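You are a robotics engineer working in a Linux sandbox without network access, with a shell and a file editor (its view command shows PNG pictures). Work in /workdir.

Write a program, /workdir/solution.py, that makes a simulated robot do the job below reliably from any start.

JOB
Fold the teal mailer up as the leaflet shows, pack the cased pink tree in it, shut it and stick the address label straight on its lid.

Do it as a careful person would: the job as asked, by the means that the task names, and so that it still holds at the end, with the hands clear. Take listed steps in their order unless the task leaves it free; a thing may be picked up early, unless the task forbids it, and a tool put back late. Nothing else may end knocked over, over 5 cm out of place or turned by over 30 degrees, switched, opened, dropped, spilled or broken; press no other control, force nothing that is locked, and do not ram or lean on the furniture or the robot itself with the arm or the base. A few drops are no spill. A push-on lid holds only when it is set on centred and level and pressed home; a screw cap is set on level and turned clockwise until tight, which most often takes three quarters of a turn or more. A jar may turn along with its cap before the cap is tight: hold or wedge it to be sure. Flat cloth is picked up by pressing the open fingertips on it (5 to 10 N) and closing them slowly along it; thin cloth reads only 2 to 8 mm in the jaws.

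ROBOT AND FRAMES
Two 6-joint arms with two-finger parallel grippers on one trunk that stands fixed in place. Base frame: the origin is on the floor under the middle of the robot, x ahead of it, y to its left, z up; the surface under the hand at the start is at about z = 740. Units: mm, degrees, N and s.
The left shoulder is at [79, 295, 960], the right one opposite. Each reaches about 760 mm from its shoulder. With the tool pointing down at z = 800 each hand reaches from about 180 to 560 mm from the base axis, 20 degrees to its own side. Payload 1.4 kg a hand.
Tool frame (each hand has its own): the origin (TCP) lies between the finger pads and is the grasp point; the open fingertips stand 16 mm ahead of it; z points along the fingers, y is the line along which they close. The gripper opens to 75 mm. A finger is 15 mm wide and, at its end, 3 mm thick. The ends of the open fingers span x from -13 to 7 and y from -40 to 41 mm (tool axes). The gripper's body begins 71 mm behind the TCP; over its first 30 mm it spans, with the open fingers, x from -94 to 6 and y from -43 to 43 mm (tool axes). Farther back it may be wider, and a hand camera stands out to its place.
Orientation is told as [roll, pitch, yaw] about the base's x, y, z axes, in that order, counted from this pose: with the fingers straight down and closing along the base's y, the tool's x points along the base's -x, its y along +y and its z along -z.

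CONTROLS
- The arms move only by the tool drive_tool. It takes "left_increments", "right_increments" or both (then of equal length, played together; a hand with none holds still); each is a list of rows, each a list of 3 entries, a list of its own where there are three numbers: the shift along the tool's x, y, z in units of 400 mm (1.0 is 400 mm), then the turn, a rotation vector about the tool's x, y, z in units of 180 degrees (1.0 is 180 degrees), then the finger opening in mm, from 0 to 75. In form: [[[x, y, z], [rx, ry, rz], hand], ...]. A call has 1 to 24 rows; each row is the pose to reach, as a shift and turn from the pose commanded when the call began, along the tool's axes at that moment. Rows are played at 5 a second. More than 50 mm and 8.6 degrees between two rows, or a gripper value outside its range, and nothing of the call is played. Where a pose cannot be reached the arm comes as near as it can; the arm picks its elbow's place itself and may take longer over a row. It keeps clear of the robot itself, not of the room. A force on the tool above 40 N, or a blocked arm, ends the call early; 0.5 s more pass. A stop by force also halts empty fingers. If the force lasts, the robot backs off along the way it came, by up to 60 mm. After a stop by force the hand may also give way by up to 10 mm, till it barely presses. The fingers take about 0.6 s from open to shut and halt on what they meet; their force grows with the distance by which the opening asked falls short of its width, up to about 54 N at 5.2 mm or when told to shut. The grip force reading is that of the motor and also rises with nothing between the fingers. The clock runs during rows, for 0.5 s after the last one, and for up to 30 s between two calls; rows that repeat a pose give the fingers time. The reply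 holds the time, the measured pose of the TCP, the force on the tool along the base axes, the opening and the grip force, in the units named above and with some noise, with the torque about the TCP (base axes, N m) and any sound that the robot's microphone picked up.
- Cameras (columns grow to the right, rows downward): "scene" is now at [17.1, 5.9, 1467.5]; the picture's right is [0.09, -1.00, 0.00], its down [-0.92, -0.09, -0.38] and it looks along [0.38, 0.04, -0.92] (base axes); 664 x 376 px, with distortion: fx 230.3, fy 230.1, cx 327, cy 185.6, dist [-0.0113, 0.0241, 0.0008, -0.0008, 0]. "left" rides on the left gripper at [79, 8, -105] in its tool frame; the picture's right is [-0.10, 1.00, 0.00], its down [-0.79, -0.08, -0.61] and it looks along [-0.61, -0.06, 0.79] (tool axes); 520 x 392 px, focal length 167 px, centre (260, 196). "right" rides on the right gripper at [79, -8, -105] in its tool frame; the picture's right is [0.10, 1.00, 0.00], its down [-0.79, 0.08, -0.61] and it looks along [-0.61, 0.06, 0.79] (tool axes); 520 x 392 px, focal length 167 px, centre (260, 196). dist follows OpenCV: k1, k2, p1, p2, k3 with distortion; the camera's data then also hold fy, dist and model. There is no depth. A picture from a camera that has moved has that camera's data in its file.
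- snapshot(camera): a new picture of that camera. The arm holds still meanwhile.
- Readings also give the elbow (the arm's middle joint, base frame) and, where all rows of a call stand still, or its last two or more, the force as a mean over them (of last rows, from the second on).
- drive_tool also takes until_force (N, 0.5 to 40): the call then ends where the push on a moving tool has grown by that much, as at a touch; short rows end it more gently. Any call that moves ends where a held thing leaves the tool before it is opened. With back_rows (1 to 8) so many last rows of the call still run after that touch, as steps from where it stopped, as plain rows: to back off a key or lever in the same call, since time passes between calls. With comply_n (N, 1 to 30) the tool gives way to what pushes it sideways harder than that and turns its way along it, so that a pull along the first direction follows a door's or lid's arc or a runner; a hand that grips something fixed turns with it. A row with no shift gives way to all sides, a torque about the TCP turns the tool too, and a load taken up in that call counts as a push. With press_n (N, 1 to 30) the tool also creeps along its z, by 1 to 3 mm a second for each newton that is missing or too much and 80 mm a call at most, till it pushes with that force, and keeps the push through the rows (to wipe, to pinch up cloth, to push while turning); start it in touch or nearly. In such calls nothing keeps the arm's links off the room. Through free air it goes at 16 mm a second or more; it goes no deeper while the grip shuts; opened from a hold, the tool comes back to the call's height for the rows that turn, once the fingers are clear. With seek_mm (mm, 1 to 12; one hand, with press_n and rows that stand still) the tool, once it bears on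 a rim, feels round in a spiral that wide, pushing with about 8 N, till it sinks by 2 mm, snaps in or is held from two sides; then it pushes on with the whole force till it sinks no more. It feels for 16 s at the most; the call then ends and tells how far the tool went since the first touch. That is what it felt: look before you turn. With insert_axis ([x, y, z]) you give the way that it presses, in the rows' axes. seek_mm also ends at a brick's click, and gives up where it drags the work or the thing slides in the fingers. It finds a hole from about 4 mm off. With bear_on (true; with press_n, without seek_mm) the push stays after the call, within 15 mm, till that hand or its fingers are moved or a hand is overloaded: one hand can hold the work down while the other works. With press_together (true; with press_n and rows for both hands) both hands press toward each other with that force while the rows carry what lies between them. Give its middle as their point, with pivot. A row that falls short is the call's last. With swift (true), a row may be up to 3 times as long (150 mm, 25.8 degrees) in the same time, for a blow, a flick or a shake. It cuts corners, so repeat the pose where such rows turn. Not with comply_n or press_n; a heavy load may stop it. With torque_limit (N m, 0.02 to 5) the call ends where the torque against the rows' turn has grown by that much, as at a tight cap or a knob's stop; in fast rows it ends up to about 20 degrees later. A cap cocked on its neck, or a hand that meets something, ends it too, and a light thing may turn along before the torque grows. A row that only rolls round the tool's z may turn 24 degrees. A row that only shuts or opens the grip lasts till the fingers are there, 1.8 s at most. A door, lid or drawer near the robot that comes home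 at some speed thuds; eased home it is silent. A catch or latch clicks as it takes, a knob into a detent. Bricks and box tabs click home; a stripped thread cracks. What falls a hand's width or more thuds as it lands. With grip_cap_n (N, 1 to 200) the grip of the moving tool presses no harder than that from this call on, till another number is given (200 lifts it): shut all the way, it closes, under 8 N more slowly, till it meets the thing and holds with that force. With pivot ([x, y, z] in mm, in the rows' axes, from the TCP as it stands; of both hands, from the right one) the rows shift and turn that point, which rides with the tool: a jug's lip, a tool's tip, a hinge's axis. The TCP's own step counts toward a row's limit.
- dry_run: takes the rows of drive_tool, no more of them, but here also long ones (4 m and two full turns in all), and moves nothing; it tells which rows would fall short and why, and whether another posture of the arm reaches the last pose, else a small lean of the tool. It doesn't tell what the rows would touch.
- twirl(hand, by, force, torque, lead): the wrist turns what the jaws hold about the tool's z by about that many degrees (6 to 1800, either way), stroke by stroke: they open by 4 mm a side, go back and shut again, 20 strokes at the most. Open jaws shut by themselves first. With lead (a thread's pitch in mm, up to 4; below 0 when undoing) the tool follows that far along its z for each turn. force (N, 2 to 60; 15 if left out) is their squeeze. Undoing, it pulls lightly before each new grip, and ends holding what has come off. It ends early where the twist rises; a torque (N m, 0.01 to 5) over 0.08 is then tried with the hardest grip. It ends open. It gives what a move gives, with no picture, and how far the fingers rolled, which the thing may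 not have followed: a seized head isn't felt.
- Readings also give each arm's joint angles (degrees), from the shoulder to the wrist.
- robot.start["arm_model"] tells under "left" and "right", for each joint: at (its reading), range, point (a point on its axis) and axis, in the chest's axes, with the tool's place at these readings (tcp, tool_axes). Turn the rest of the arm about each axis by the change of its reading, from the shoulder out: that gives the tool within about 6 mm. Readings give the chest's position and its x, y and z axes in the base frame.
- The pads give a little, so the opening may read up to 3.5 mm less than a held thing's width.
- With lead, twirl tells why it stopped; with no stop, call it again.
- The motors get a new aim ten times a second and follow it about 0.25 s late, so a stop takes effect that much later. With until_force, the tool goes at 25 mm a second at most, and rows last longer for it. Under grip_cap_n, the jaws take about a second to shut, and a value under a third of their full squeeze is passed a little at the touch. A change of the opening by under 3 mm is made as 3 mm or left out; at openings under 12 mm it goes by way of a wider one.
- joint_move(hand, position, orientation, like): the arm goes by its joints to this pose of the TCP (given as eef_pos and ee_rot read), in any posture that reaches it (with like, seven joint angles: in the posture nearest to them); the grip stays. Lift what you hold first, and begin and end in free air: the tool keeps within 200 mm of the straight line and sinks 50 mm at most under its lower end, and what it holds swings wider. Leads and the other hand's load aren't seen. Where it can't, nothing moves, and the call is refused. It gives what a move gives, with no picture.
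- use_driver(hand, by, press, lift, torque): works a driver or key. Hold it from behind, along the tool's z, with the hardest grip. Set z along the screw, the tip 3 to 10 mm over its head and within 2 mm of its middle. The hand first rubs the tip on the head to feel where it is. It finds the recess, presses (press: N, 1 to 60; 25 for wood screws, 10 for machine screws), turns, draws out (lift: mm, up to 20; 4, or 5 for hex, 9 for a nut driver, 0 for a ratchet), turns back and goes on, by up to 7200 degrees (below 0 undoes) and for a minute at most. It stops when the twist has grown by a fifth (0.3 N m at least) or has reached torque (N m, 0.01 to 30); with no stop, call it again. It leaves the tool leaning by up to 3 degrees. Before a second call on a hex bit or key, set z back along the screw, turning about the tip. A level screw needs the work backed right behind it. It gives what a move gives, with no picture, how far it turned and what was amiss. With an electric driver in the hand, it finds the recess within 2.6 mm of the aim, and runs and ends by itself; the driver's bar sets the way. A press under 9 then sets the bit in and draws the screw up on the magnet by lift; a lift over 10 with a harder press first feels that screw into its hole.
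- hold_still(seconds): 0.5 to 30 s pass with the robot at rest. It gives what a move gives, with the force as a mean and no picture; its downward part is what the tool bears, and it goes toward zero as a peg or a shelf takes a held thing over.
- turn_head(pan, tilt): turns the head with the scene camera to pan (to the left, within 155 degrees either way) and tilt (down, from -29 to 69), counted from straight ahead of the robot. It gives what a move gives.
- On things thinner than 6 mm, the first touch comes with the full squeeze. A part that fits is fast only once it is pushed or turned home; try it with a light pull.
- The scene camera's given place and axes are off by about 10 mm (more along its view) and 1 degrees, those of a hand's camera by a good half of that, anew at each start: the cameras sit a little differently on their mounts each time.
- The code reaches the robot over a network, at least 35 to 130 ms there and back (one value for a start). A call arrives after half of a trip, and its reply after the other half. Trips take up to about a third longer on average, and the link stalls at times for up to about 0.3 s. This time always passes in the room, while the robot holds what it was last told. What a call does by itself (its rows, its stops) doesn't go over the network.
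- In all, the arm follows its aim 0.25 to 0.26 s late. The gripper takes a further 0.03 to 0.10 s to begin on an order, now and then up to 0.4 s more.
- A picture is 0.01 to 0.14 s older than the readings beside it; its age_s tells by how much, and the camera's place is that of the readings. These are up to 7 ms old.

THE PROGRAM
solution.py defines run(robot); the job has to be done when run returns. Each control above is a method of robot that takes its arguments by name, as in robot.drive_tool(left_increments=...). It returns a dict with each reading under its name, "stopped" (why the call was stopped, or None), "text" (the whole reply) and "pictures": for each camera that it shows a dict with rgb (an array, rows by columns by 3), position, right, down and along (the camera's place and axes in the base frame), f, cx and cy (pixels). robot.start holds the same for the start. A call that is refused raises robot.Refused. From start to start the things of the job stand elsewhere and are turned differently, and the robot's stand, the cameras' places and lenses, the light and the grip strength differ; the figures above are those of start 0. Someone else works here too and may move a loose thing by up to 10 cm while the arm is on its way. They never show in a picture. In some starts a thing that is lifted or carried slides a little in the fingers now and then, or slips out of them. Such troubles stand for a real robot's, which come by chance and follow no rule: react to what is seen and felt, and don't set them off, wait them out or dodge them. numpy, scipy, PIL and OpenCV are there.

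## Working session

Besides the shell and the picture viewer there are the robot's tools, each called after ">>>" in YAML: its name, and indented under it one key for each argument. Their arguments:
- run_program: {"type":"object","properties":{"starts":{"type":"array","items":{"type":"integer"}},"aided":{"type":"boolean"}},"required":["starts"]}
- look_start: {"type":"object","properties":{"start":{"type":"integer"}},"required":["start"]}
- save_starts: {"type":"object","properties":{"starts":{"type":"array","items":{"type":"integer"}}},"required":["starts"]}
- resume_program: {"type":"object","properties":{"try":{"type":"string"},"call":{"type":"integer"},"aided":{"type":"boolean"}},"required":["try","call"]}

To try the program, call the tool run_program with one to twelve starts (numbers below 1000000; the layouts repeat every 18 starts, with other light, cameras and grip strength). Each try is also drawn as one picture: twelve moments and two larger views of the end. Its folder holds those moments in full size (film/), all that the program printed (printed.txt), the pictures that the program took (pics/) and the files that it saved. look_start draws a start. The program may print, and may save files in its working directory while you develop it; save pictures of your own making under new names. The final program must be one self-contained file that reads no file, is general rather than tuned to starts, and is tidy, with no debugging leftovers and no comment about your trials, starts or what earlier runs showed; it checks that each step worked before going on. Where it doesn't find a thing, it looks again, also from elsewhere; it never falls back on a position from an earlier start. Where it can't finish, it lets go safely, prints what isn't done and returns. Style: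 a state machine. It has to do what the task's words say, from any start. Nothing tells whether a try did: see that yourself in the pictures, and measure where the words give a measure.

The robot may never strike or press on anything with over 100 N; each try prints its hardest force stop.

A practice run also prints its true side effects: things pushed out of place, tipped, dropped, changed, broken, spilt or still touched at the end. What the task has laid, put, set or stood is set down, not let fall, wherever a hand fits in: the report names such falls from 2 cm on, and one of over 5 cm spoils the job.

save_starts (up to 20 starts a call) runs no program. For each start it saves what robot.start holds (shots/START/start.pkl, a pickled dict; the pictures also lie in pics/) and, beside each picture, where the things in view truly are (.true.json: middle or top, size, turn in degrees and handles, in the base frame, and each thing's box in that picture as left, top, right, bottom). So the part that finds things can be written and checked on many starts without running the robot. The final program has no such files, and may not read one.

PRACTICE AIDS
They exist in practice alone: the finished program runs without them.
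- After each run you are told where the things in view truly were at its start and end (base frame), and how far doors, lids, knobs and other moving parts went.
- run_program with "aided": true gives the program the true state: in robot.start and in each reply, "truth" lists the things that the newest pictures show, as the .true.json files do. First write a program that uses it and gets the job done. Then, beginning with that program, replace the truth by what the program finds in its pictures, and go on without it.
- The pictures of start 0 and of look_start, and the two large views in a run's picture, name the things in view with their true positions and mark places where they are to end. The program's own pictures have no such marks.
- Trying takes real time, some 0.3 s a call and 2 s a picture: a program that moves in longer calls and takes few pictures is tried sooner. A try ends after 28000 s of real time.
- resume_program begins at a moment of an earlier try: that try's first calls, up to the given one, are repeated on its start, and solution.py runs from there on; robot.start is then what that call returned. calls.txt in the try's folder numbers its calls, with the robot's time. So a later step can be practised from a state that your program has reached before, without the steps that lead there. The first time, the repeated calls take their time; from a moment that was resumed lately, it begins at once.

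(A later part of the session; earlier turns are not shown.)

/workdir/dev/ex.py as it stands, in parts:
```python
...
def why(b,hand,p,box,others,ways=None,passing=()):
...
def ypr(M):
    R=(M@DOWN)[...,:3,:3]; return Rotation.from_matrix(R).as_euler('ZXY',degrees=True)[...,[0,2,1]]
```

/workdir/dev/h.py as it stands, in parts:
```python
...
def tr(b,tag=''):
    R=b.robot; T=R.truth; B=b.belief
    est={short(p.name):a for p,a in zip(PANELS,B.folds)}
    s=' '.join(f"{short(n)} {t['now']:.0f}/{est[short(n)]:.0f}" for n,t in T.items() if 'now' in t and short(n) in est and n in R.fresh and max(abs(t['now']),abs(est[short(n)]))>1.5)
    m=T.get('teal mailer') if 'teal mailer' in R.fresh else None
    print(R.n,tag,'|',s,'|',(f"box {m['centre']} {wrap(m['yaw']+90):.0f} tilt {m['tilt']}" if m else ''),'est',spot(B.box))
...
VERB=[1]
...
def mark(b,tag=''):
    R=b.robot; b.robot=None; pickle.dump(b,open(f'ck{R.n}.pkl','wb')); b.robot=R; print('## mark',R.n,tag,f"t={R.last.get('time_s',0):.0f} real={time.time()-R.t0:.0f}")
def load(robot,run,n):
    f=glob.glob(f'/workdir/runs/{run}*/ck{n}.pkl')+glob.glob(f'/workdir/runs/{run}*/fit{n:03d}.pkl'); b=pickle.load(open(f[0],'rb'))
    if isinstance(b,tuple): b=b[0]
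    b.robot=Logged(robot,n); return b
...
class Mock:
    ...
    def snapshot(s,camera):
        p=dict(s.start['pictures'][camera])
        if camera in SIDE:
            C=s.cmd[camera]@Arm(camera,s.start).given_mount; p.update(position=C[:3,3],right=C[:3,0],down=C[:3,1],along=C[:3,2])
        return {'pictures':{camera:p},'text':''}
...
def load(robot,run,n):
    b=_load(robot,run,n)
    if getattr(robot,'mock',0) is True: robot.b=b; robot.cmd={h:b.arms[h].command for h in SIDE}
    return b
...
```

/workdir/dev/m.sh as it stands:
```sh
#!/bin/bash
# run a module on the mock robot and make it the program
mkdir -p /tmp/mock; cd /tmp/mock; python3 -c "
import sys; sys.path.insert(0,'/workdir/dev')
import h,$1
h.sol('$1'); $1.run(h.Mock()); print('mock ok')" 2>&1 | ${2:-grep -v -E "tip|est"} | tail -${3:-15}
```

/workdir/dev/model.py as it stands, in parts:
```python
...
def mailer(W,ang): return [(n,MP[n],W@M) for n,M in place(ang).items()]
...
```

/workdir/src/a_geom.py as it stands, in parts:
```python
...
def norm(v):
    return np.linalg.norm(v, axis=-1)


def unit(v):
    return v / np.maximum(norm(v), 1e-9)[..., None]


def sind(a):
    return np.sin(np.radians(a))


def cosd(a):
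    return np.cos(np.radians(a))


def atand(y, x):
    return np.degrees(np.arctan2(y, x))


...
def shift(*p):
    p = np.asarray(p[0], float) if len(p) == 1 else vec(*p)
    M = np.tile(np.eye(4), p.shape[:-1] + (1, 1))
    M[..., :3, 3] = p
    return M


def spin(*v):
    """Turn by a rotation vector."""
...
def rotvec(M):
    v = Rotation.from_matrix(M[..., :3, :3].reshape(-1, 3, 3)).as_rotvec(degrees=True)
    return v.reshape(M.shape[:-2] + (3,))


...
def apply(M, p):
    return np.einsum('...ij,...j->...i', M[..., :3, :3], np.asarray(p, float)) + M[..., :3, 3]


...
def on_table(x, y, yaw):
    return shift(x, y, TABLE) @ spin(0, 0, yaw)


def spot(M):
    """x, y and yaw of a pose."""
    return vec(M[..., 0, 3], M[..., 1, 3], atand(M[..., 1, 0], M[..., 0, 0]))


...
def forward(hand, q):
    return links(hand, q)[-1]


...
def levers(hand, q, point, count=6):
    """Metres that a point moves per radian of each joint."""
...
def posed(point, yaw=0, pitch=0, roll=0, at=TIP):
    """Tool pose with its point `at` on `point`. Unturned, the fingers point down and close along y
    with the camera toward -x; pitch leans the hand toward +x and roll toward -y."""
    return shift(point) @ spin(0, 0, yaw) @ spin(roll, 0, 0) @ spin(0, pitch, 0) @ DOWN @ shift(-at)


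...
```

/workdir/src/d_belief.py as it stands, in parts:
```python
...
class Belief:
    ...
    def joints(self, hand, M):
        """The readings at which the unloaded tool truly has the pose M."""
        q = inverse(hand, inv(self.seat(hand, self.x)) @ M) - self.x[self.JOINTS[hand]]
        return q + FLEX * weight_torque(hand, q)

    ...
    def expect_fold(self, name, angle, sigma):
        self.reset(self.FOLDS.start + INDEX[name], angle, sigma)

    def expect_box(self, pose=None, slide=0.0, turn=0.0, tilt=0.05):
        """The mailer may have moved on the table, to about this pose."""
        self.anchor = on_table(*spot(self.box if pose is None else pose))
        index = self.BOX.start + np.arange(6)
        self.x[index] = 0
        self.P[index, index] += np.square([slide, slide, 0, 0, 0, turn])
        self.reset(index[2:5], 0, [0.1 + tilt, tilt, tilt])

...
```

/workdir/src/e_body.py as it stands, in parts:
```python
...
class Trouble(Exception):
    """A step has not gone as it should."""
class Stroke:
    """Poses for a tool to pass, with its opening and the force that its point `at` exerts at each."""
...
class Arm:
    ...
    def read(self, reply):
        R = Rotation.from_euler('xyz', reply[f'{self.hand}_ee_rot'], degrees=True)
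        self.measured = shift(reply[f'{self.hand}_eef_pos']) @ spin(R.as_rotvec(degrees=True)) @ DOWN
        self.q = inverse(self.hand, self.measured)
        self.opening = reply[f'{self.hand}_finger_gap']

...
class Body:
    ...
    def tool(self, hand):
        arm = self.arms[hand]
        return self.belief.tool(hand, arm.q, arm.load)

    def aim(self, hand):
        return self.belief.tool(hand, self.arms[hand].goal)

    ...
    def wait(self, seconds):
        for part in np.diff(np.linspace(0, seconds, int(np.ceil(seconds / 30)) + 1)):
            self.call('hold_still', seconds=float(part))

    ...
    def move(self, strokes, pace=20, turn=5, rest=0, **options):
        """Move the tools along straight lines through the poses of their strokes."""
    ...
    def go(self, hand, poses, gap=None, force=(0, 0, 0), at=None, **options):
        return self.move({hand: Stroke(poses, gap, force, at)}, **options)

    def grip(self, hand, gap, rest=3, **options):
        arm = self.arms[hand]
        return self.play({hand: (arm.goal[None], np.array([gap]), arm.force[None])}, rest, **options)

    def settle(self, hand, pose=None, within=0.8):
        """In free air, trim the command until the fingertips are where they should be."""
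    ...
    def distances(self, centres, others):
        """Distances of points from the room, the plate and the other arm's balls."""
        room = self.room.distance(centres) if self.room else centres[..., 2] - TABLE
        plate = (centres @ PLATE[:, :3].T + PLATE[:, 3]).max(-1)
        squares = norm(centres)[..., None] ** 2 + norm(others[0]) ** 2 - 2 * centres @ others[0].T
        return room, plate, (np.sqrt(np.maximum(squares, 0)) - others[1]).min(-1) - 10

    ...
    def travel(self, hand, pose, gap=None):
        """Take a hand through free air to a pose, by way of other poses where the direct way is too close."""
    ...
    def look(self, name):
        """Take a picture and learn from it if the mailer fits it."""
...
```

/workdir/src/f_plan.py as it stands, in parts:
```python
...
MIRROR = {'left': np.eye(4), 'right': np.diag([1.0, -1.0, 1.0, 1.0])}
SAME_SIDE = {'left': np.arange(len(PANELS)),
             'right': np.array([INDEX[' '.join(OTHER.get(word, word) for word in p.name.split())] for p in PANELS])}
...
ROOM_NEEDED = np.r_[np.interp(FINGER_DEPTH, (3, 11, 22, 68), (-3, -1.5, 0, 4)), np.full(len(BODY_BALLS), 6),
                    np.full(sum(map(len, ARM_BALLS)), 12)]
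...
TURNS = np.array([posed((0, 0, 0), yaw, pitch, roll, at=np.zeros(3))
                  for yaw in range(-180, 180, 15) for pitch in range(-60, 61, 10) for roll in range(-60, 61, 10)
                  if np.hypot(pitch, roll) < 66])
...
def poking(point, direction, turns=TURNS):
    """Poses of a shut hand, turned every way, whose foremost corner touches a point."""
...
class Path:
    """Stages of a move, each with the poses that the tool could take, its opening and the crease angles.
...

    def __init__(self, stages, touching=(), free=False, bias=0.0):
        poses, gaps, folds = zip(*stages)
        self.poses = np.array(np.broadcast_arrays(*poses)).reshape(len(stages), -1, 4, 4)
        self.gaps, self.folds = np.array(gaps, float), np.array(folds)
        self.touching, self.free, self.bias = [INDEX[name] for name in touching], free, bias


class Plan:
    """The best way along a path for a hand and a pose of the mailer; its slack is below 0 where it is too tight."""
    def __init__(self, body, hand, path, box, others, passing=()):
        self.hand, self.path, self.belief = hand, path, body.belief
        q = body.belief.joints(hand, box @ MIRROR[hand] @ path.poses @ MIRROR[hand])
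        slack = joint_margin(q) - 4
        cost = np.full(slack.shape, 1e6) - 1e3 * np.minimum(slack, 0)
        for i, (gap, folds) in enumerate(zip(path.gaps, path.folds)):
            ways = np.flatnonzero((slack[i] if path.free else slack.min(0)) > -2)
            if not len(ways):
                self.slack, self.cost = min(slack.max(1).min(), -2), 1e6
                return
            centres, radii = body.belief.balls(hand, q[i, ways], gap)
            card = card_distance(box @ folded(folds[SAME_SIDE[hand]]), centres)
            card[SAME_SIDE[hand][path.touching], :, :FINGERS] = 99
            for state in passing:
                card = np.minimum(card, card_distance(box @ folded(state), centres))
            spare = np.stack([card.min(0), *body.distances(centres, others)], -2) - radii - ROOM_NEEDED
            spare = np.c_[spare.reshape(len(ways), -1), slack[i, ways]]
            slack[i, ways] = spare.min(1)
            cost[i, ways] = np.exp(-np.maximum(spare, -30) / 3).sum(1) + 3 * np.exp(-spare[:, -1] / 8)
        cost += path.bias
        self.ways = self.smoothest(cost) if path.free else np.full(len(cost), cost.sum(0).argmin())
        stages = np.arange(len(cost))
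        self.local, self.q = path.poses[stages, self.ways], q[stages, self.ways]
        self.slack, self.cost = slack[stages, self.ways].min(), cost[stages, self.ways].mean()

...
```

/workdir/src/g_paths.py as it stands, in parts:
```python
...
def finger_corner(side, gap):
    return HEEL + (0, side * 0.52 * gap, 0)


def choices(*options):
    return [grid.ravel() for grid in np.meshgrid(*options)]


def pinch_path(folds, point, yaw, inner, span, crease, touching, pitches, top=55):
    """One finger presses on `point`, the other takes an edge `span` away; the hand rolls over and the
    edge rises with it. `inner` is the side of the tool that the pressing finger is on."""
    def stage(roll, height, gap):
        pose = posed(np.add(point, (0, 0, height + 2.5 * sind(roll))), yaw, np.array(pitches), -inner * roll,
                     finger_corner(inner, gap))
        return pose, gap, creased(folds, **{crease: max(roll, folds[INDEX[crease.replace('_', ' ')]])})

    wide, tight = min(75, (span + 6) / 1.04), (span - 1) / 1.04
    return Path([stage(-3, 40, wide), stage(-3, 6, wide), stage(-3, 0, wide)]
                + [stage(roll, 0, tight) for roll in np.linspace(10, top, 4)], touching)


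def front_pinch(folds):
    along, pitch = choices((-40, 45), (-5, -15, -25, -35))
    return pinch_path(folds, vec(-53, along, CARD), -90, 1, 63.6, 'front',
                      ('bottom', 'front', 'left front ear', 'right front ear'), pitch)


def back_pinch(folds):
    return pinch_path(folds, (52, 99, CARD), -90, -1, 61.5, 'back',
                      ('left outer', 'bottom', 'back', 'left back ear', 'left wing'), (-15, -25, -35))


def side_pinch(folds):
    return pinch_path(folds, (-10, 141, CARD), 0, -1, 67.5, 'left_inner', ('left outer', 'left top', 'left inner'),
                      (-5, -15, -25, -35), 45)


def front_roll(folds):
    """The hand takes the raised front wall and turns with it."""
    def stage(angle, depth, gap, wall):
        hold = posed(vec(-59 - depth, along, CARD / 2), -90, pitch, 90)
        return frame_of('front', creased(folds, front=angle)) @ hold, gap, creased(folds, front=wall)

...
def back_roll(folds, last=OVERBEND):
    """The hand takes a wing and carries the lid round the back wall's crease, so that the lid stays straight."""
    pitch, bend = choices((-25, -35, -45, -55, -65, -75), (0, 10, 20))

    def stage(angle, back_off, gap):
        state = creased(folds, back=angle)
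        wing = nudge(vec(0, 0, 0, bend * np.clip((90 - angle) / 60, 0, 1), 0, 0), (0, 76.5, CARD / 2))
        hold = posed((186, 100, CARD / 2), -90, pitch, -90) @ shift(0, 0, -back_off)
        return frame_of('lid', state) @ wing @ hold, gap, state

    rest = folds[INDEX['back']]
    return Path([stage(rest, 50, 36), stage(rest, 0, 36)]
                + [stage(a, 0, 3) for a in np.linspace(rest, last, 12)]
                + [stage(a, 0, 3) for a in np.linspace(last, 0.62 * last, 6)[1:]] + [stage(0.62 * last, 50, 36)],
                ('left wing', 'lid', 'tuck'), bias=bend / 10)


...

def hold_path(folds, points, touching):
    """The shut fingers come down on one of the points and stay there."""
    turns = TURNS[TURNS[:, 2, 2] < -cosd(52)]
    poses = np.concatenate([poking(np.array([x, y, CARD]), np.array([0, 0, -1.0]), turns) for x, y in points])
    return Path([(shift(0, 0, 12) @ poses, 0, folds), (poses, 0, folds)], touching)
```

```bash
cd /workdir; python3 - <<'E'
p='/workdir/src/f_plan.py'; s=open(p).read()
s=s.replace('''    def __init__(self, stages, touching=(), free=False, bias=0.0):''','''    def __init__(self, stages, touching=(), free=False, bias=0.0, contact=TIP):''')
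s=s.replace('''        self.touching, self.free, self.bias = [INDEX[name] for name in touching], free, bias
''','''        self.touching, self.free, self.bias, self.contact = [INDEX[name] for name in touching], free, bias, contact
''')
s=s.replace('''        q = body.belief.joints(hand, box @ MIRROR[hand] @ path.poses @ MIRROR[hand])''','''        boxes = np.broadcast_to(box, (len(path.poses), 4, 4))
        q = body.belief.joints(hand, boxes[:, None] @ MIRROR[hand] @ path.poses @ MIRROR[hand])''')
s=s.replace("for i, (gap, folds) in enumerate(zip(path.gaps, path.folds)):","for i, (box, gap, folds) in enumerate(zip(boxes, path.gaps, path.folds)):")
open(p,'w').write(s)
p='/workdir/src/g_paths.py'; s=open(p).read()
s=s.replace("for roll in np.linspace(10, top, 4)], touching)","for roll in np.linspace(10, top, 4)], touching, contact=finger_corner(inner, tight))")
s+='''

def drag_path(folds, count):
    """Both open fingertips press on the bottom and stay there for `count` poses of the mailer."""
    along, yaw, pitch = choices((0, -20), np.arange(-180, 180, 15), (0, -15, -30))
    poses = posed(vec(along, 0, CARD), yaw, pitch, at=np.where(pitch[:, None] < 0, HEEL, TIP))
    return Path([(shift(0, 0, 12) @ poses, 72, folds)] + count * [(poses, 72, folds)], ('bottom',),
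                bias=abs(pitch) / 30 + abs(along) / 40)
'''
open(p,'w').write(s)
E
cat > src/h_hands.py <<'E'
from g_paths import *

# ---------------------------------------------------------------------------
# Single actions of the hands
# ---------------------------------------------------------------------------

NOBODY = (np.array([[0, 0, 1e4]]), np.zeros(1))


def pressing(newtons):
    return np.array([0, 0, -newtons])


def rest_angle(bend):
    """Where a crease comes to rest after a bend."""
    return max(0.64 * (bend - 10), 0)


class Hands(Body):
    def folds(self, hand):
        """The crease angles, with the hand's own side named left."""
        return self.belief.folds[SAME_SIDE[hand]]

    def park(self, hand):
        self.travel(hand, posed((300, 430 * SIDE[hand], 1020), 25 * SIDE[hand], -20))

    def approach(self, plan):
        """Go to the first pose of a plan, and look from there to place the hand exactly."""
        self.travel(plan.hand, plan.poses[0], plan.path.gaps[0])
        self.look(plan.hand)
        self.arms[plan.hand].contact = apply(MIRROR[plan.hand], plan.path.contact)
        self.settle(plan.hand, plan.poses[0])

    def follow(self, plan, first, last, gap=None, **options):
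        gap = plan.path.gaps[first:last] if gap is None else gap
        return self.go(plan.hand, plan.poses[first:last], gap, **options)

    def bear(self, hand, newtons):
        self.go(hand, self.aim(hand), force=pressing(newtons), rest=1)

    def lift(self, hand, height=15):
        self.go(hand, [self.aim(hand), shift(0, 0, height) @ self.aim(hand)], rest=1)

    def withdraw(self, hand, distance=30):
        self.go(hand, self.aim(hand) @ shift(0, 0, -distance))

    def hold(self, plan, newtons=16):
        self.approach(plan)
        self.follow(plan, 1, 2, pace=8)
        self.bear(plan.hand, newtons)

    def drag(self, plan, boxes):
        """Slide the mailer through these poses."""
        hand = plan.hand
        self.hold(plan, 16)
        grasp = inv(self.belief.box) @ self.aim(hand)
        self.go(hand, boxes @ grasp, force=pressing(16), pace=12, turn=4, rest=1)
        self.belief.expect_box(self.tool(hand) @ inv(grasp), 5, 5)
        self.lift(hand)

    def pinch(self, plan):
        """Crease a flat panel, so that its edge stands off the table; tells if the edge followed."""
        hand, arm = plan.hand, self.arms[plan.hand]
        self.approach(plan)
        self.settle(hand, plan.poses[1])
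        self.follow(plan, 2, 3)
        self.bear(hand, 14)
        self.grip(hand, 0, rest=5, grip_cap_n=9)
        self.follow(plan, 3, None, gap=0, force=pressing(14), turn=3, rest=8)
        held = arm.opening > plan.path.gaps[-1] - 14
        self.go(hand, [self.aim(hand), shift(0, 0, 12) @ self.aim(hand)], gap=[0, 75], pace=4, grip_cap_n=200)
        self.withdraw(hand, 20)
        return held

    def roll(self, plan):
        """Take a panel between the fingers, bend it over, bring it back to its rest and let go."""
        hand, gaps = plan.hand, plan.path.gaps
        top = np.ptp(plan.path.folds, axis=0).argmax()
        top = plan.path.folds[:, top].argmax() + 1
        self.approach(plan)
        self.follow(plan, 1, 2, pace=10, rest=1)
        self.grip(hand, 0, rest=5, grip_cap_n=40)
        if not 1 < self.arms[hand].opening < 6:
            raise Trouble('the fingers have missed the card')
        self.follow(plan, 2, top, gap=0, force=pressing(2), pace=15, turn=4)
        self.wait(10)
        self.follow(plan, top, -1, gap=0, pace=15, turn=4)
        self.grip(hand, gaps[-1], grip_cap_n=200)
        self.follow(plan, -1, None)
E
cat >> dev/h.py <<'E'
def upgrade(b,cls): b.__class__=cls; return b
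def snap(b,tag=''): b.snapshot('scene'); tr(b,tag)
E
cat > dev/x4.py <<'E'
from ex import *
from h_hands import *
def plan(b,h,p,box=None,others=None,passing=()):
    box=b.belief.box if box is None else box; others=others or b.balls(OTHER[h])
    pl=Plan(b,h,p,box,others,passing); print('plan',h,f'slack {pl.slack:.1f} cost {pl.cost:.1f}',ypr(pl.local[[1,-1]]).round().tolist() if pl.cost<1e6 else '')
    if pl.slack<0 and np.ndim(box)==2: why(b,h,p,box,others,(pl.ways if p.free else pl.ways[:1]) if pl.cost<1e6 else [0],passing)
    return pl
def drag(b,h,W):
    S=spot(b.belief.box); t=np.linspace(0,1,7)[:,None]; B=on_table(*(S+t*(np.array(W)-S)).T)
    b.drag(plan(b,h,drag_path(b.folds(h),len(B)),np.r_[B[:1],B]),B); snap(b,'dragged'); b.look(h); b.park(h); b.look('scene'); tr(b)
def holder(b,h,p,pts=((-20,115),(20,115),(0,135)),touch=('left outer','left top','left inner')):
    o=OTHER[h]; pl=plan(b,h,p,others=NOBODY)
    balls=[b.belief.balls(h,q,g) for q,g in zip(pl.q[::2],p.gaps[::2])]; balls=[np.concatenate(x) for x in zip(*balls)]
    return pl,plan(b,o,hold_path(b.folds(o),pts,touch),others=balls,passing=[f[SAME_SIDE[h]] for f in p.folds[1::2]])
def run(robot):
    b=upgrade(load(robot,'025',39),Hands); VERB[0]=0; B=b.belief
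    drag(b,'right',(400,0,24)); drag(b,'left',(400,-60,30)); mark(b)
    for h in SIDE:
        p=plan(b,h,side_pinch(b.folds(h)))
        if p.slack<0: continue
        print(b.pinch(p)); B.expect_fold(h+' inner',15,8); B.expect_fold(h+' top',4,5); B.expect_box(None,3,2); b.park(h); b.look('scene'); tr(b)
    mark(b); h='left'
    print(b.pinch(plan(b,h,front_pinch(b.folds(h))))); B.expect_fold('front',28,8); B.expect_box(None,3,2); b.park(h); b.look('scene'); tr(b); mark(b)
E
cd dev; ./m.sh x4
```

```text
plan right slack 5.1 cost 1.1 [[45.0, 0.0, 0.0], [45.0, 0.0, 0.0]]
plan left slack 5.1 cost 1.1 [[30.0, 0.0, 0.0], [30.0, 0.0, 0.0]]
## mark 65  t=34 real=2
plan left slack -10.2 cost 1000000.0 
  way 0 6:J4=105
plan right slack 1.8 cost 0.3 [[-0.0, -35.0, -3.0], [-0.0, -35.0, 45.0]]
False
## mark 87  t=62 real=2
plan left slack 2.0 cost 0.3 [[-90.0, -35.0, 3.0], [-90.0, -35.0, -55.0]]
False
## mark 109  t=94 real=3
mock ok
```

```bash
cd /workdir/dev; python3 - <<'E'
s=open('x4.py').read()
s=s.replace("    drag(b,'right',(400,0,24)); drag(b,'left',(400,-60,30)); mark(b)\n","")
s=s.replace("    mark(b); h='left'\n","    mark(b); h='left'; drag(b,'right',(400,-70,0)); drag(b,'left',(400,-70,28)); mark(b)\n")
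open('x4.py','w').write(s)
E
./m.sh x4
```

```text
plan left slack 1.7 cost 0.3 [[-0.0, -25.0, -3.0], [-0.0, -25.0, 45.0]]
  MOCK limit left 1.3 plate 110.0 [-22.   -0.5  94.8  86.7  91.9 -24.9]
False
plan right slack 1.8 cost 0.3 [[-0.0, -35.0, -3.0], [-0.0, -35.0, 45.0]]
  MOCK limit right 30.3 plate 2.1 [ 28.7  27.9 144.7 -12.4 106.4  28.7]
  MOCK limit right 30.3 plate 2.1 [ 28.7  27.9 144.7 -12.4 106.4  28.7]
False
## mark 83  t=56 real=1
plan right slack 5.1 cost 1.0 [[45.0, 0.0, 0.0], [45.0, 0.0, 0.0]]
plan left slack 5.5 cost 1.4 [[-60.0, -15.0, 0.0], [-60.0, -15.0, 0.0]]
## mark 110  t=93 real=2
plan left slack 2.0 cost 0.3 [[-90.0, -35.0, 3.0], [-90.0, -35.0, -55.0]]
False
## mark 132  t=125 real=3
mock ok
```

>>> resume_program:
  try: "025_start8"
  call: 39
  aided: true

```text
start 8: the program ran to its end; ended at 210 s after 86 calls; force stops 0; side effects: none; picture: runs/029_start8/film.png
truly, at the start (base frame, mm): teal mailer middle [401.0, 14.0, 741.0], turned -96.0 degrees; cased pink tree middle [578.0, 191.0, 760.0], turned 142.0 degrees; teal mailer inside top [405.0, 14.0, 743.0], turned -96.0 degrees; address label middle [566.0, -280.0, 815.0], turned -73.0 degrees; orange carnelian tree middle [371.0, 485.0, 772.0], turned -90.0 degrees; yellow citrine tree middle [406.0, 425.0, 772.0], turned -90.0 degrees; purple amethyst tree middle [451.0, 485.0, 772.0], turned -90.0 degrees; blue sodalite tree middle [486.0, 425.0, 772.0], turned -90.0 degrees; stepped side middle [483.0, 551.0, 850.0], turned -90.0 degrees; stepped side middle [483.0, 599.0, 850.0], turned -90.0 degrees; slotted block middle [484.0, 575.0, 750.0], turned -90.0 degrees; green aventurine tree middle [536.0, 485.0, 772.0], turned -90.0 degrees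; new roller middle [531.0, -750.0, 766.0], turned -90.0 degrees; roller cradle middle [531.0, -745.0, 752.0], turned -90.0 degrees; red garnet tree middle [571.0, 425.0, 772.0], turned -90.0 degrees; teal mailer left inner wall middle [421.0, 195.0, 741.0], turned to 0.0 degrees (shut 90.0, open 0.0)
truly, at the end (base frame, mm): teal mailer middle [397.0, -37.0, 742.0], turned -91.0 degrees; cased pink tree middle [578.0, 191.0, 760.0], turned 142.0 degrees; teal mailer inside top [401.0, -37.0, 743.0], turned -91.0 degrees; address label middle [566.0, -280.0, 815.0], turned -73.0 degrees; orange carnelian tree middle [371.0, 485.0, 772.0], turned -90.0 degrees; yellow citrine tree middle [406.0, 425.0, 772.0], turned -90.0 degrees; purple amethyst tree middle [451.0, 485.0, 772.0], turned -90.0 degrees; blue sodalite tree middle [486.0, 425.0, 772.0], turned -90.0 degrees; stepped side middle [483.0, 551.0, 850.0], turned -90.0 degrees; stepped side middle [483.0, 599.0, 850.0], turned -90.0 degrees; green aventurine tree middle [536.0, 485.0, 772.0], turned -90.0 degrees; teal mailer right inner wall middle [392.0, -217.0, 752.0], turned to 21.3 degrees (shut 90.0, open 0.0); slotted block middle [484.0, 575.0, 750.0], turned -90.0 degrees; red garnet tree middle [571.0, 425.0, 772.0], turned -90.0 degrees; teal mailer right wall top middle [393.0, -187.0, 742.0], turned to -0.1 degrees (shut 90.0, open 0.0); teal mailer right front ear middle [307.0, -146.0, 742.0], turned to 0.1 degrees (shut 90.0, open 0.0)
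truly, parts that move: teal mailer left inner wall turns from 90 (shut) to 0 (open) degrees: 0 at the start, -0.2 to 12.8 on the way, 11.4 at the end; teal mailer right inner wall turns from 90 (shut) to 0 (open) degrees: 0 at the start, -0.1 to 45.9 on the way, 21.3 at the end; teal mailer left front ear turns from 90 (shut) to 0 (open) degrees: -0 at the start, -0 to -0 on the way, 0 at the end; teal mailer left wall top turns from 90 (shut) to 0 (open) degrees: 0 at the start, -3 to 0.3 on the way, -1 at the end; teal mailer left outer wall turns from 90 (shut) to 0 (open) degrees: -0 at the start, -0.2 to 0.1 on the way, 0.1 at the end; teal mailer left back ear turns from 90 (shut) to 0 (open) degrees: 0 at the start, 0 to 0 on the way, 0 at the end; teal mailer front wall turns from 90 (shut) to 0 (open) degrees: 0 at the start, 0 to 0.1 on the way, -0 at the end; teal mailer back wall turns from 90 (shut) to 0 (open) degrees: -0 at the start, -0 to -0 on the way, -0 at the end
plan left slack 1.7 cost 0.3 [[-0.0, -25.0, -3.0], [-0.0, -25.0, 45.0]]
False
58  | Linner 11/8 | box [399.0, 20.0, 742.0] -6 tilt 0 est [398.4  13.9  -6.2]
plan right slack 1.8 cost 0.3 [[-0.0, -35.0, -3.0], [-0.0, -35.0, 45.0]]
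True
76  | Rinner 21/15 Linner 11/8 | box [400.0, 23.0, 742.0] -6 tilt 0 est [398.8  18.1  -6.3]
## mark 76  t=130 real=68
plan right slack 5.1 cost 1.0 [[45.0, 0.0, 0.0], [45.0, 0.0, 0.0]]
   fit 79 right 0.56 208 [ 2.3 -1.4  0.   0.  -0.1  0.2]
89 dragged | Rinner 21/16 Rtop -0/5 | box [399.0, -25.0, 742.0] -3 tilt 0 est [396.3 -30.   -0.7]
92  | Rinner 21/16 Rtop -0/5 | box [399.0, -25.0, 742.0] -3 tilt 0 est [396.2 -29.8  -3. ]
plan left slack 5.5 cost 1.3 [[-60.0, -15.0, 0.0], [-60.0, -15.0, 0.0]]
105 dragged | Rinner 21/16 Rtop -0/4 | box [402.0, -35.0, 742.0] -2 tilt 0 est [380.7 -20.2  27.1]
   fit 106 left 0.03 7 [-2.8 -0.2  0.  -0.   0.  -2.4]
   fit 108 scene 0.03 14 [ 0.6 -1.   0.   0.   0.   0.8]
108  | Rinner 21/16 Rtop -0/4 | box [402.0, -35.0, 742.0] -2 tilt 0 est [380.7 -20.2  27.1]
## mark 108  t=176 real=115
plan left slack 2.0 cost 0.3 [[-90.0, -35.0, 3.0], [-90.0, -35.0, -55.0]]
   fit 111 left 0.03 11 [-1.8 -3.7 -0.2  0.  -0.   3.7]
False
   fit 125 scene 0.04 22 [-16.8 -20.6  -0.   -0.   -0.    4.3]
125  | Rinner 21/16 Rtop -0/4 | box [397.0, -37.0, 742.0] -1 tilt 0 est [380.7 -20.2  27.1]
## mark 125  t=210 real=149
```

```bash
cd /workdir/dev; cat >> ex.py <<'E'
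def wrench(b,h,point):
    "force and moment that the tool exerts at a point, from the joints' deflection"
    a=b.arms[h]; L=levers(h,a.q,apply(forward(h,a.q),point)); L2=[levers(h,a.q,apply(forward(h,a.q),point)+1000*e)-L for e in np.eye(3)]
    ax=np.stack([L2[1][:,2],L2[2][:,0],L2[0][:,1]],1)
    return np.linalg.solve(np.c_[L,ax],a.load)
def st(b,h,tag='',at=None):
    at=b.arms[h].contact if at is None else at; I=inv(b.belief.box); M=I@b.tool(h); A=I@b.aim(h); w=wrench(b,h,at); R=I[:3,:3]
    print(b.robot.n,tag,h[0],apply(M,at),'err',apply(M,at)-apply(A,at),rotvec(M@inv(A)),'F',R@w[:3],'M',(R@w[3:]*100).round(),'gap',b.arms[h].opening,b.robot.last[h+'_grasp_force'])
def plan(b,h,p,box=None,others=None,passing=()):
    box=b.belief.box if box is None else box; others=others or b.balls(OTHER[h])
    pl=Plan(b,h,p,box,others,passing); print('plan',h,f'slack {pl.slack:.1f} cost {pl.cost:.1f}',ypr(pl.local[[1,-1]]).round().tolist() if pl.cost<1e6 else '')
    if pl.slack<0 and np.ndim(box)==2: why(b,h,p,box,others,(pl.ways if p.free else pl.ways[:1]) if pl.cost<1e6 else [0],passing)
    return pl
E
cat > x5.py <<'E'
from ex import *
from h_hands import *
def pinch(self,plan):
    hand, arm = plan.hand, self.arms[plan.hand]
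    self.approach(plan); tr(self)
    self.settle(hand, plan.poses[1]); st(self,hand,'above')
    self.follow(plan, 2, 3)
    self.bear(hand, 14); st(self,hand,'pressed')
    self.grip(hand, 0, rest=5, grip_cap_n=9); st(self,hand,'shut'); self.snapshot(hand)
    for i in range(3,7):
        self.follow(plan, i, i+1, gap=0, force=pressing(14), turn=3, rest=1); st(self,hand,'roll'); self.snapshot(hand); snap(self)
    self.go(hand, [self.aim(hand), shift(0, 0, 12) @ self.aim(hand)], gap=[0, 75], pace=4, grip_cap_n=200)
    self.withdraw(hand, 20); snap(self)
def run(robot):
    b=upgrade(load(robot,'025',39),Hands); VERB[0]=1; B=b.belief
    pinch(b,plan(b,'left',side_pinch(b.folds('left'))))
E
./m.sh x5 | tail -3
```

```text
63 roll l [ -7.7 141.    6.6] err [ 2.3 -0.   2.7] [ 0.1 -0.5  0. ] F [  1.3  -1.6 -15.5] M [38. 37. 32.] gap 0.0 0
66 roll l [ -8.  141.3   7.3] err [2.  0.3 2.9] [ 0.3 -0.5 -0. ] F [  1.2  -1.9 -15.5] M [47. 33. 46.] gap 0.0 0
mock ok
```

>>> resume_program:
  try: "025_start8"
  call: 39
  aided: true

```text
start 8: the program ran to its end; ended at 94 s after 27 calls; force stops 0; side effects: none; picture: runs/030_start8/film.png
truly, at the start (base frame, mm): teal mailer middle [401.0, 14.0, 741.0], turned -96.0 degrees; cased pink tree middle [578.0, 191.0, 760.0], turned 142.0 degrees; teal mailer inside top [405.0, 14.0, 743.0], turned -96.0 degrees; address label middle [566.0, -280.0, 815.0], turned -73.0 degrees; orange carnelian tree middle [371.0, 485.0, 772.0], turned -90.0 degrees; yellow citrine tree middle [406.0, 425.0, 772.0], turned -90.0 degrees; purple amethyst tree middle [451.0, 485.0, 772.0], turned -90.0 degrees; blue sodalite tree middle [486.0, 425.0, 772.0], turned -90.0 degrees; stepped side middle [483.0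, 551.0, 850.0], turned -90.0 degrees; stepped side middle [483.0, 599.0, 850.0], turned -90.0 degrees; slotted block middle [484.0, 575.0, 750.0], turned -90.0 degrees; green aventurine tree middle [536.0, 485.0, 772.0], turned -90.0 degrees; new roller middle [531.0, -750.0, 766.0], turned -90.0 degrees; roller cradle middle [531.0, -745.0, 752.0], turned -90.0 degrees; red garnet tree middle [571.0, 425.0, 772.0], turned -90.0 degrees; teal mailer left inner wall middle [421.0, 195.0, 741.0], turned to 0.0 degrees (shut 90.0, open 0.0)
truly, at the end (base frame, mm): teal mailer middle [402.0, 8.0, 742.0], turned -96.0 degrees; cased pink tree middle [578.0, 191.0, 760.0], turned 142.0 degrees; teal mailer inside top [406.0, 8.0, 743.0], turned -96.0 degrees; address label middle [566.0, -280.0, 815.0], turned -73.0 degrees; teal mailer left inner wall middle [421.0, 187.0, 751.0], turned to 19.9 degrees (shut 90.0, open 0.0); teal mailer left wall top middle [418.0, 157.0, 742.0], turned to -0.4 degrees (shut 90.0, open 0.0); teal mailer left outer wall middle [415.0, 125.0, 742.0], turned to -0.1 degrees (shut 90.0, open 0.0); teal mailer left front ear middle [328.0, 128.0, 742.0], turned to 0.0 degrees (shut 90.0, open 0.0); teal mailer left back ear middle [500.0, 109.0, 742.0], turned to 0.0 degrees (shut 90.0, open 0.0); teal mailer front wall middle [315.0, 18.0, 742.0], turned to 0.0 degrees (shut 90.0, open 0.0); teal mailer back wall middle [489.0, -1.0, 742.0], turned to -0.0 degrees (shut 90.0, open 0.0); teal mailer left lid wing middle [587.0, 87.0, 742.0], turned to 0.0 degrees (shut 90.0, open 0.0); teal mailer lid middle [575.0, -11.0, 742.0], turned to 0.0 degrees (shut 90.0, open 0.0); yellow citrine tree middle [406.0, 425.0, 772.0], turned -90.0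 degrees; teal mailer right outer wall middle [389.0, -109.0, 742.0], turned to 0.0 degrees (shut 90.0, open 0.0); teal mailer right front ear middle [303.0, -93.0, 742.0], turned to 0.0 degrees (shut 90.0, open 0.0)
truly, parts that move: teal mailer left inner wall turns from 90 (shut) to 0 (open) degrees: 0 at the start, -0.1 to 46.1 on the way, 19.9 at the end; teal mailer right inner wall turns from 90 (shut) to 0 (open) degrees: 0 at the start, 0 to 0 on the way, 0 at the end; teal mailer left front ear turns from 90 (shut) to 0 (open) degrees: -0 at the start, -0 to -0 on the way, 0 at the end; teal mailer left wall top turns from 90 (shut) to 0 (open) degrees: 0 at the start, -0.4 to 3.1 on the way, -0.4 at the end; teal mailer left outer wall turns from 90 (shut) to 0 (open) degrees: -0 at the start, -0.1 to -0 on the way, -0.1 at the end; teal mailer left back ear turns from 90 (shut) to 0 (open) degrees: 0 at the start, 0 to 0 on the way, 0 at the end; teal mailer front wall turns from 90 (shut) to 0 (open) degrees: 0 at the start, 0 to 0 on the way, 0 at the end; teal mailer left lid wing turns from 90 (shut) to 0 (open) degrees: 0 at the start, 0 to 0 on the way, 0 at the end
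plan left slack 1.7 cost 0.3 [[-0.0, -25.0, -3.0], [-0.0, -25.0, 45.0]]
   fit 42 left 0.88 307 [ 0.6  0.3  1.1 -0.   0.2  0.2]
44  |  | box [401.0, 14.0, 741.0] -6 tilt 0 est [400.3   9.4  -6.3]
47 above l [-10.4 144.7   8.4] err [-0.3  0.2  0.1] [ 0.   0.1 -0. ] F [-0.8  0.   2.4] M [12. -1.  7.] gap 71.0 0.1
49 pressed l [ -8.7 144.8   3.9] err [1.3 0.3 1.7] [ 0.8 -0.8 -0.4] F [  3.2   0.6 -16.1] M [-30.  85.  -8.] gap 70.8 0.0
50 shut l [ -8.  147.2   4.1] err [2.  2.7 1.9] [ 0.6 -0.9  0. ] F [  4.1  -1.5 -15.9] M [ 17. 117.  -2.] gap 60.0 6.4
52 roll l [ -7.5 146.7   3.2] err [2.5 5.7 0.2] [ 1.1 -0.6  0.3] F [  2.3  -2.9 -13.9] M [38. 98. 28.] gap 56.6 6.9
54  | Linner 11/-0 Ltop 3/-0 | box [401.0, 16.0, 742.0] -6 tilt 0 est [400.3   9.4  -6.3]
55 roll l [ -7.7 148.4   2.2] err [ 2.3  7.4 -1.3] [ 2.1 -0.9  0.4] F [  2.2  -2.6 -11.9] M [  7. 133.  53.] gap 51.2 7.6
57  | Linner 23/-0 Ltop 3/-0 | box [401.0, 16.0, 742.0] -6 tilt 0 est [400.3   9.4  -6.3]
58 roll l [ -8.1 148.5   1.4] err [ 2.   7.5 -2.6] [ 2.4 -1.   0.3] F [  0.9  -2.2 -10.5] M [-20. 113.  66.] gap 51.2 7.5
60  | Linner 35/-0 Ltop 3/-0 | box [401.0, 16.0, 742.0] -6 tilt 0 est [400.3   9.4  -6.3]
61 roll l [ -8.5 149.1   0.6] err [ 1.6  8.1 -3.7] [ 2.1 -1.   0.2] F [  1.5  -5.9 -10.3] M [ 50. 139. 161.] gap 51.2 7.6
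63  | Linner 46/-0 Ltop 3/-0 | box [401.0, 16.0, 742.0] -6 tilt 0 est [400.3   9.4  -6.3]
66  | Linner 20/-0 | box [402.0, 8.0, 742.0] -6 tilt 0 est [400.3   9.4  -6.3]
```

```bash
cd /workdir; python3 - <<'E'
p='/workdir/src/f_plan.py'; s=open(p).read()
s=s.replace('''            spare = np.stack([card.min(0), *body.distances(centres, others)], -2) - radii - ROOM_NEEDED''','''            other = others[i] if isinstance(others, list) else others
            spare = np.stack([card.min(0), *body.distances(centres, other)], -2) - radii - ROOM_NEEDED''')
s=s.replace('''        self.slack, self.cost = slack[stages''','''        self.contact = apply(MIRROR[hand], np.broadcast_to(path.contact, (cost.shape[1], 3))[self.ways[-1]])
        self.slack, self.cost = slack[stages''')
s+='''
    def balls(self):
        """The arm's balls at each stage."""
        return [self.belief.balls(self.hand, q, gap) for q, gap in zip(self.q, self.path.gaps)]
'''
open(p,'w').write(s)
p='/workdir/src/g_paths.py'; s=open(p).read()
s=s[:s.index("def hold_path")]+'''def hold_path(folds, points, touching, lean=52, count=1):
    """The shut fingers come down on one of the points and stay there for `count` stages."""
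    turns = TURNS[TURNS[:, 2, 2] < -cosd(lean)]
    poses = np.concatenate([poking(np.array(point), np.array([0, 0, -1.0]), turns) for point in points])
    return Path([(shift(0, 0, 12) @ poses, 0, folds)] + count * [(poses, 0, folds)], touching)
'''
s=s.replace("vec(-53, along, CARD), -90, 1, 63.6,","vec(-54, along, CARD), -90, 1, 62.6,").replace("(52, 99, CARD), -90, -1, 61.5,","(53, 99, CARD), -90, -1, 60.5,").replace("(-10, 141, CARD), 0, -1, 67.5,","(-10, 147, CARD), 0, -1, 61.5,")
s=s.replace("wide, tight = min(75, (span + 6) / 1.04), (span - 1) / 1.04","wide, tight = (span + 6.5) / 1.04, (span - 6) / 1.04")
s=s.replace('''    def stage(roll, height, gap):
        pose = posed(np.add(point, (0, 0, height + 2.5 * sind(roll))), yaw, np.array(pitches), -inner * roll,
                     finger_corner(inner, gap))''','''    def stage(roll, height, gap):
        place = shift(np.add(point, (0, 0, height + 2.5 * sind(roll))))
        pose = place @ posed(apply(spin(0, 0, yaw), (0, -6 * inner * (roll > 0), 0)), yaw, np.array(pitches),
                             -inner * roll, finger_corner(inner, gap))''')
s=s.replace("for roll in np.linspace(10, top, 4)]","for roll in np.linspace(5, top, 5)]")
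s=s.replace('''    rest = folds[INDEX['back']]
    return Path(''','''    rest = folds[INDEX['back']]
    crease = apply(inv(stage(90, 0, 3)[0]), (59, 85, 59))
    return Path(''').replace("bias=bend / 10)","bias=bend / 10, contact=crease)")
open(p,'w').write(s)
p='/workdir/src/h_hands.py'; s=open(p).read()
s=s.replace("contact = apply(MIRROR[plan.hand], plan.path.contact)","contact = plan.contact")
a=s.index("    def drag("); b=s.index("    def pinch(")
s=s[:a]+'''    def lag(self, hand, direction):
        """How far the tool trails its aim along a direction, and the push that would make up for it."""
        arm = self.arms[hand]
        lag = (apply(self.aim(hand), arm.contact) - apply(self.tool(hand), arm.contact)) @ direction
        lever = levers(hand, arm.q, apply(arm.measured, arm.contact)) @ direction
        return lag, lag / (1e3 * lever ** 2 @ (1 / STIFFNESS + np.radians(FLEX)))

    def strive(self, hand, poses, gaps, pushes, limit=8.0):
        """Follow poses against about these forces along the way; push more or less as the tool trails or leads.
        Returns how far it trails at the end."""
        arm, extra = self.arms[hand], 0.0
        ways = unit(np.diff(apply(np.concatenate([[self.aim(hand)], poses]), arm.contact), axis=0))
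        steps = list(zip(poses, np.broadcast_to(gaps, len(poses)), np.broadcast_to(pushes, len(poses)), ways))
        for i, (pose, gap, push, way) in enumerate(steps + 3 * steps[-1:]):
            self.go(hand, pose, gap, np.clip(push + extra, -1, limit) * way, pace=10, turn=4, rest=1)
            lag, missing = self.lag(hand, way)
            extra = np.clip(extra + 0.8 * missing, -1 - push, limit - push)
            if i >= len(steps) - 1 and lag < 1.2:
                break
        return lag

    def drag(self, plans, boxes, newtons=7):
        """Slide the mailer through these poses under a fingertip of each hand."""
        for plan in plans:
            self.hold(plan, newtons)
        strokes, start = {}, inv(self.belief.box)
        held = np.array([apply(start @ self.tool(plan.hand), TIP) for plan in plans])
        for plan in plans:
            poses = boxes @ start @ self.aim(plan.hand)
            ways = np.diff(apply(np.concatenate([[self.aim(plan.hand)], poses]), TIP), axis=0)
            friction = 0.45 * newtons * ways / np.maximum(norm(ways), 2)[:, None]
            strokes[plan.hand] = Stroke(poses, force=pressing(newtons) + friction)
        self.move(strokes, pace=10, turn=3, rest=1)
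        now = np.array([apply(self.tool(plan.hand), TIP) for plan in plans])
        turn = atand(*(now[1] - now[0])[1::-1]) - atand(*(held[1] - held[0])[1::-1])
        self.belief.expect_box(shift(now.mean(0)) @ spin(0, 0, turn) @ shift(-held.mean(0)), 6, 4)
        for plan in plans:
            self.let_go(plan.hand)

    def let_go(self, hand, height=15):
        """Take the push off a fingertip where it is, and lift it."""
        here = self.tool(hand)
        self.go(hand, [here, shift(0, 0, height) @ here], rest=1)

'''+s[b:]
s=s.replace('''    def lift(self, hand, height=15):
        self.go(hand, [self.aim(hand), shift(0, 0, height) @ self.aim(hand)], rest=1)

''','')
s=s.replace('''        self.follow(plan, 3, None, gap=0, force=pressing(14), turn=3, rest=8)''','''        self.follow(plan, 3, 5, gap=0, force=pressing(14), turn=1.5, rest=2)
        self.follow(plan, 5, None, gap=0, force=pressing(14), turn=3, rest=8)''')
s=s.replace("held = arm.opening > plan.path.gaps[-1] - 14","held = arm.opening > plan.path.gaps[-1] - 10")
s=s.replace('''        self.go(hand, [self.aim(hand), shift(0, 0, 12) @ self.aim(hand)], gap=[0, 75], pace=4, grip_cap_n=200)
''','''        here = self.tool(hand)
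        self.go(hand, shift(0, 0, 12) @ here, gap=75, pace=4, grip_cap_n=200)
''')
s=s.replace('''    def roll(self, plan):''','''    def roll(self, plan, lever=None):''')
s=s.replace('''        self.follow(plan, 2, top, gap=0, force=pressing(2), pace=15, turn=4)
        self.wait(10)
''','''        if lever:
            angles = plan.path.folds[3:top, INDEX['back']]
            self.strive(hand, plan.poses[3:top], 0, 200 * (angles / 140) ** 0.7 / lever)
        else:
            self.follow(plan, 2, top, gap=0, force=pressing(2), pace=15, turn=4)
        self.wait(10)
''')
open(p,'w').write(s)
E
cat >> dev/ex.py <<'E'
from h_hands import *
def drag(b,W):
    S=spot(b.belief.box); t=np.linspace(0,1,7)[:,None]; B=on_table(*(S+t*(np.array(W)-S)).T); BB=np.r_[B[:1],B]
    P=[]; o=NOBODY
    for h in SIDE:
        P.append(plan(b,h,hold_path(b.folds(h),[(0,115,CARD)],('left outer','left top'),35,len(B)),BB,o)); o=P[0].balls()
    b.drag(P,B[1:]); snap(b,'dragged')
    for h in SIDE: b.park(h)
    b.look('scene'); tr(b)
def holder(b,h,p,pts=((-20,115,CARD),(20,115,CARD),(0,135,CARD)),touch=('left outer','left top')):
    o=OTHER[h]; pl=plan(b,h,p,others=NOBODY)
    balls=tuple(np.concatenate(x) for x in zip(*pl.balls()[::2]))
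    return pl,plan(b,o,hold_path(b.folds(o),pts,touch),others=balls,passing=[f[SAME_SIDE[h]] for f in p.folds[1::2]])
_lag=Hands.lag
def lag(s,h,d):
    r=_lag(s,h,d)
    if VERB[0]>1 and not getattr(s.robot.r,'mock',0) is True: s.snapshot('scene'); tr(s,f'lag {r[0]:.1f} push {norm(s.arms[h].force):.1f}')
    return r
Hands.lag=lag
def after(b,h,slide=3,**folds):
    for n,(a,s) in folds.items(): b.belief.expect_fold(n.replace('_',' '),a,s)
    b.belief.expect_box(None,slide,slide*.6)
    for k in h.split(): b.park(k)
    b.look('scene'); tr(b)
E
cat > dev/x4.py <<'E'
from ex import *
def run(robot):
    b=upgrade(load(robot,'025',39),Hands); VERB[0]=0; B=b.belief
    for h in SIDE:
        print(b.pinch(plan(b,h,side_pinch(b.folds(h))))); after(b,h,4,**{h+' inner':(20,8),h+' top':(0,2)})
    mark(b); h='left'; drag(b,(400,-70,0)); drag(b,(400,-70,28)); mark(b)
    print(b.pinch(plan(b,h,front_pinch(b.folds(h))))); after(b,h,4,front=(28,8)); mark(b)
    b.roll(plan(b,h,front_roll(b.folds(h)))); after(b,h,6,front=(80,6)); mark(b)
    print(b.pinch(plan(b,h,back_pinch(b.folds(h))))); after(b,h,4,back=(25,8),left_back_ear=(8,8),lid=(0,2)); mark(b)
E
cd dev; ./m.sh x4
```

```text
  MOCK limit left 1.3 plate 110.0 [-22.   -0.5  94.8  86.7  91.9 -24.9]
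False
plan right slack 2.0 cost 0.3 [[-0.0, -25.0, -3.0], [-0.0, -25.0, 45.0]]
False
## mark 83  t=59 real=1
plan left slack 6.4 cost 0.3 [[-15.0, -30.0, -10.0], [-15.0, -30.0, -10.0]]
plan right slack 6.4 cost 0.3 [[-45.0, -30.0, -10.0], [-45.0, -30.0, -10.0]]
plan left slack 6.4 cost 0.3 [[-15.0, -30.0, -10.0], [-15.0, -30.0, -10.0]]
plan right slack 6.4 cost 0.3 [[-0.0, -30.0, 10.0], [-0.0, -30.0, 10.0]]
  MOCK limit left 47.6 plate -2.4 [ 44.7  32.6 127.4   0.5 105.2  45.9]
## mark 135  t=125 real=6
plan left slack 2.0 cost 0.3 [[-90.0, -35.0, 3.0], [-90.0, -35.0, -55.0]]
False
## mark 157  t=158 real=7
plan left slack 5.2 cost 0.2 [[-90.0, -35.0, 40.0], [-90.0, -35.0, 4.0]]
```

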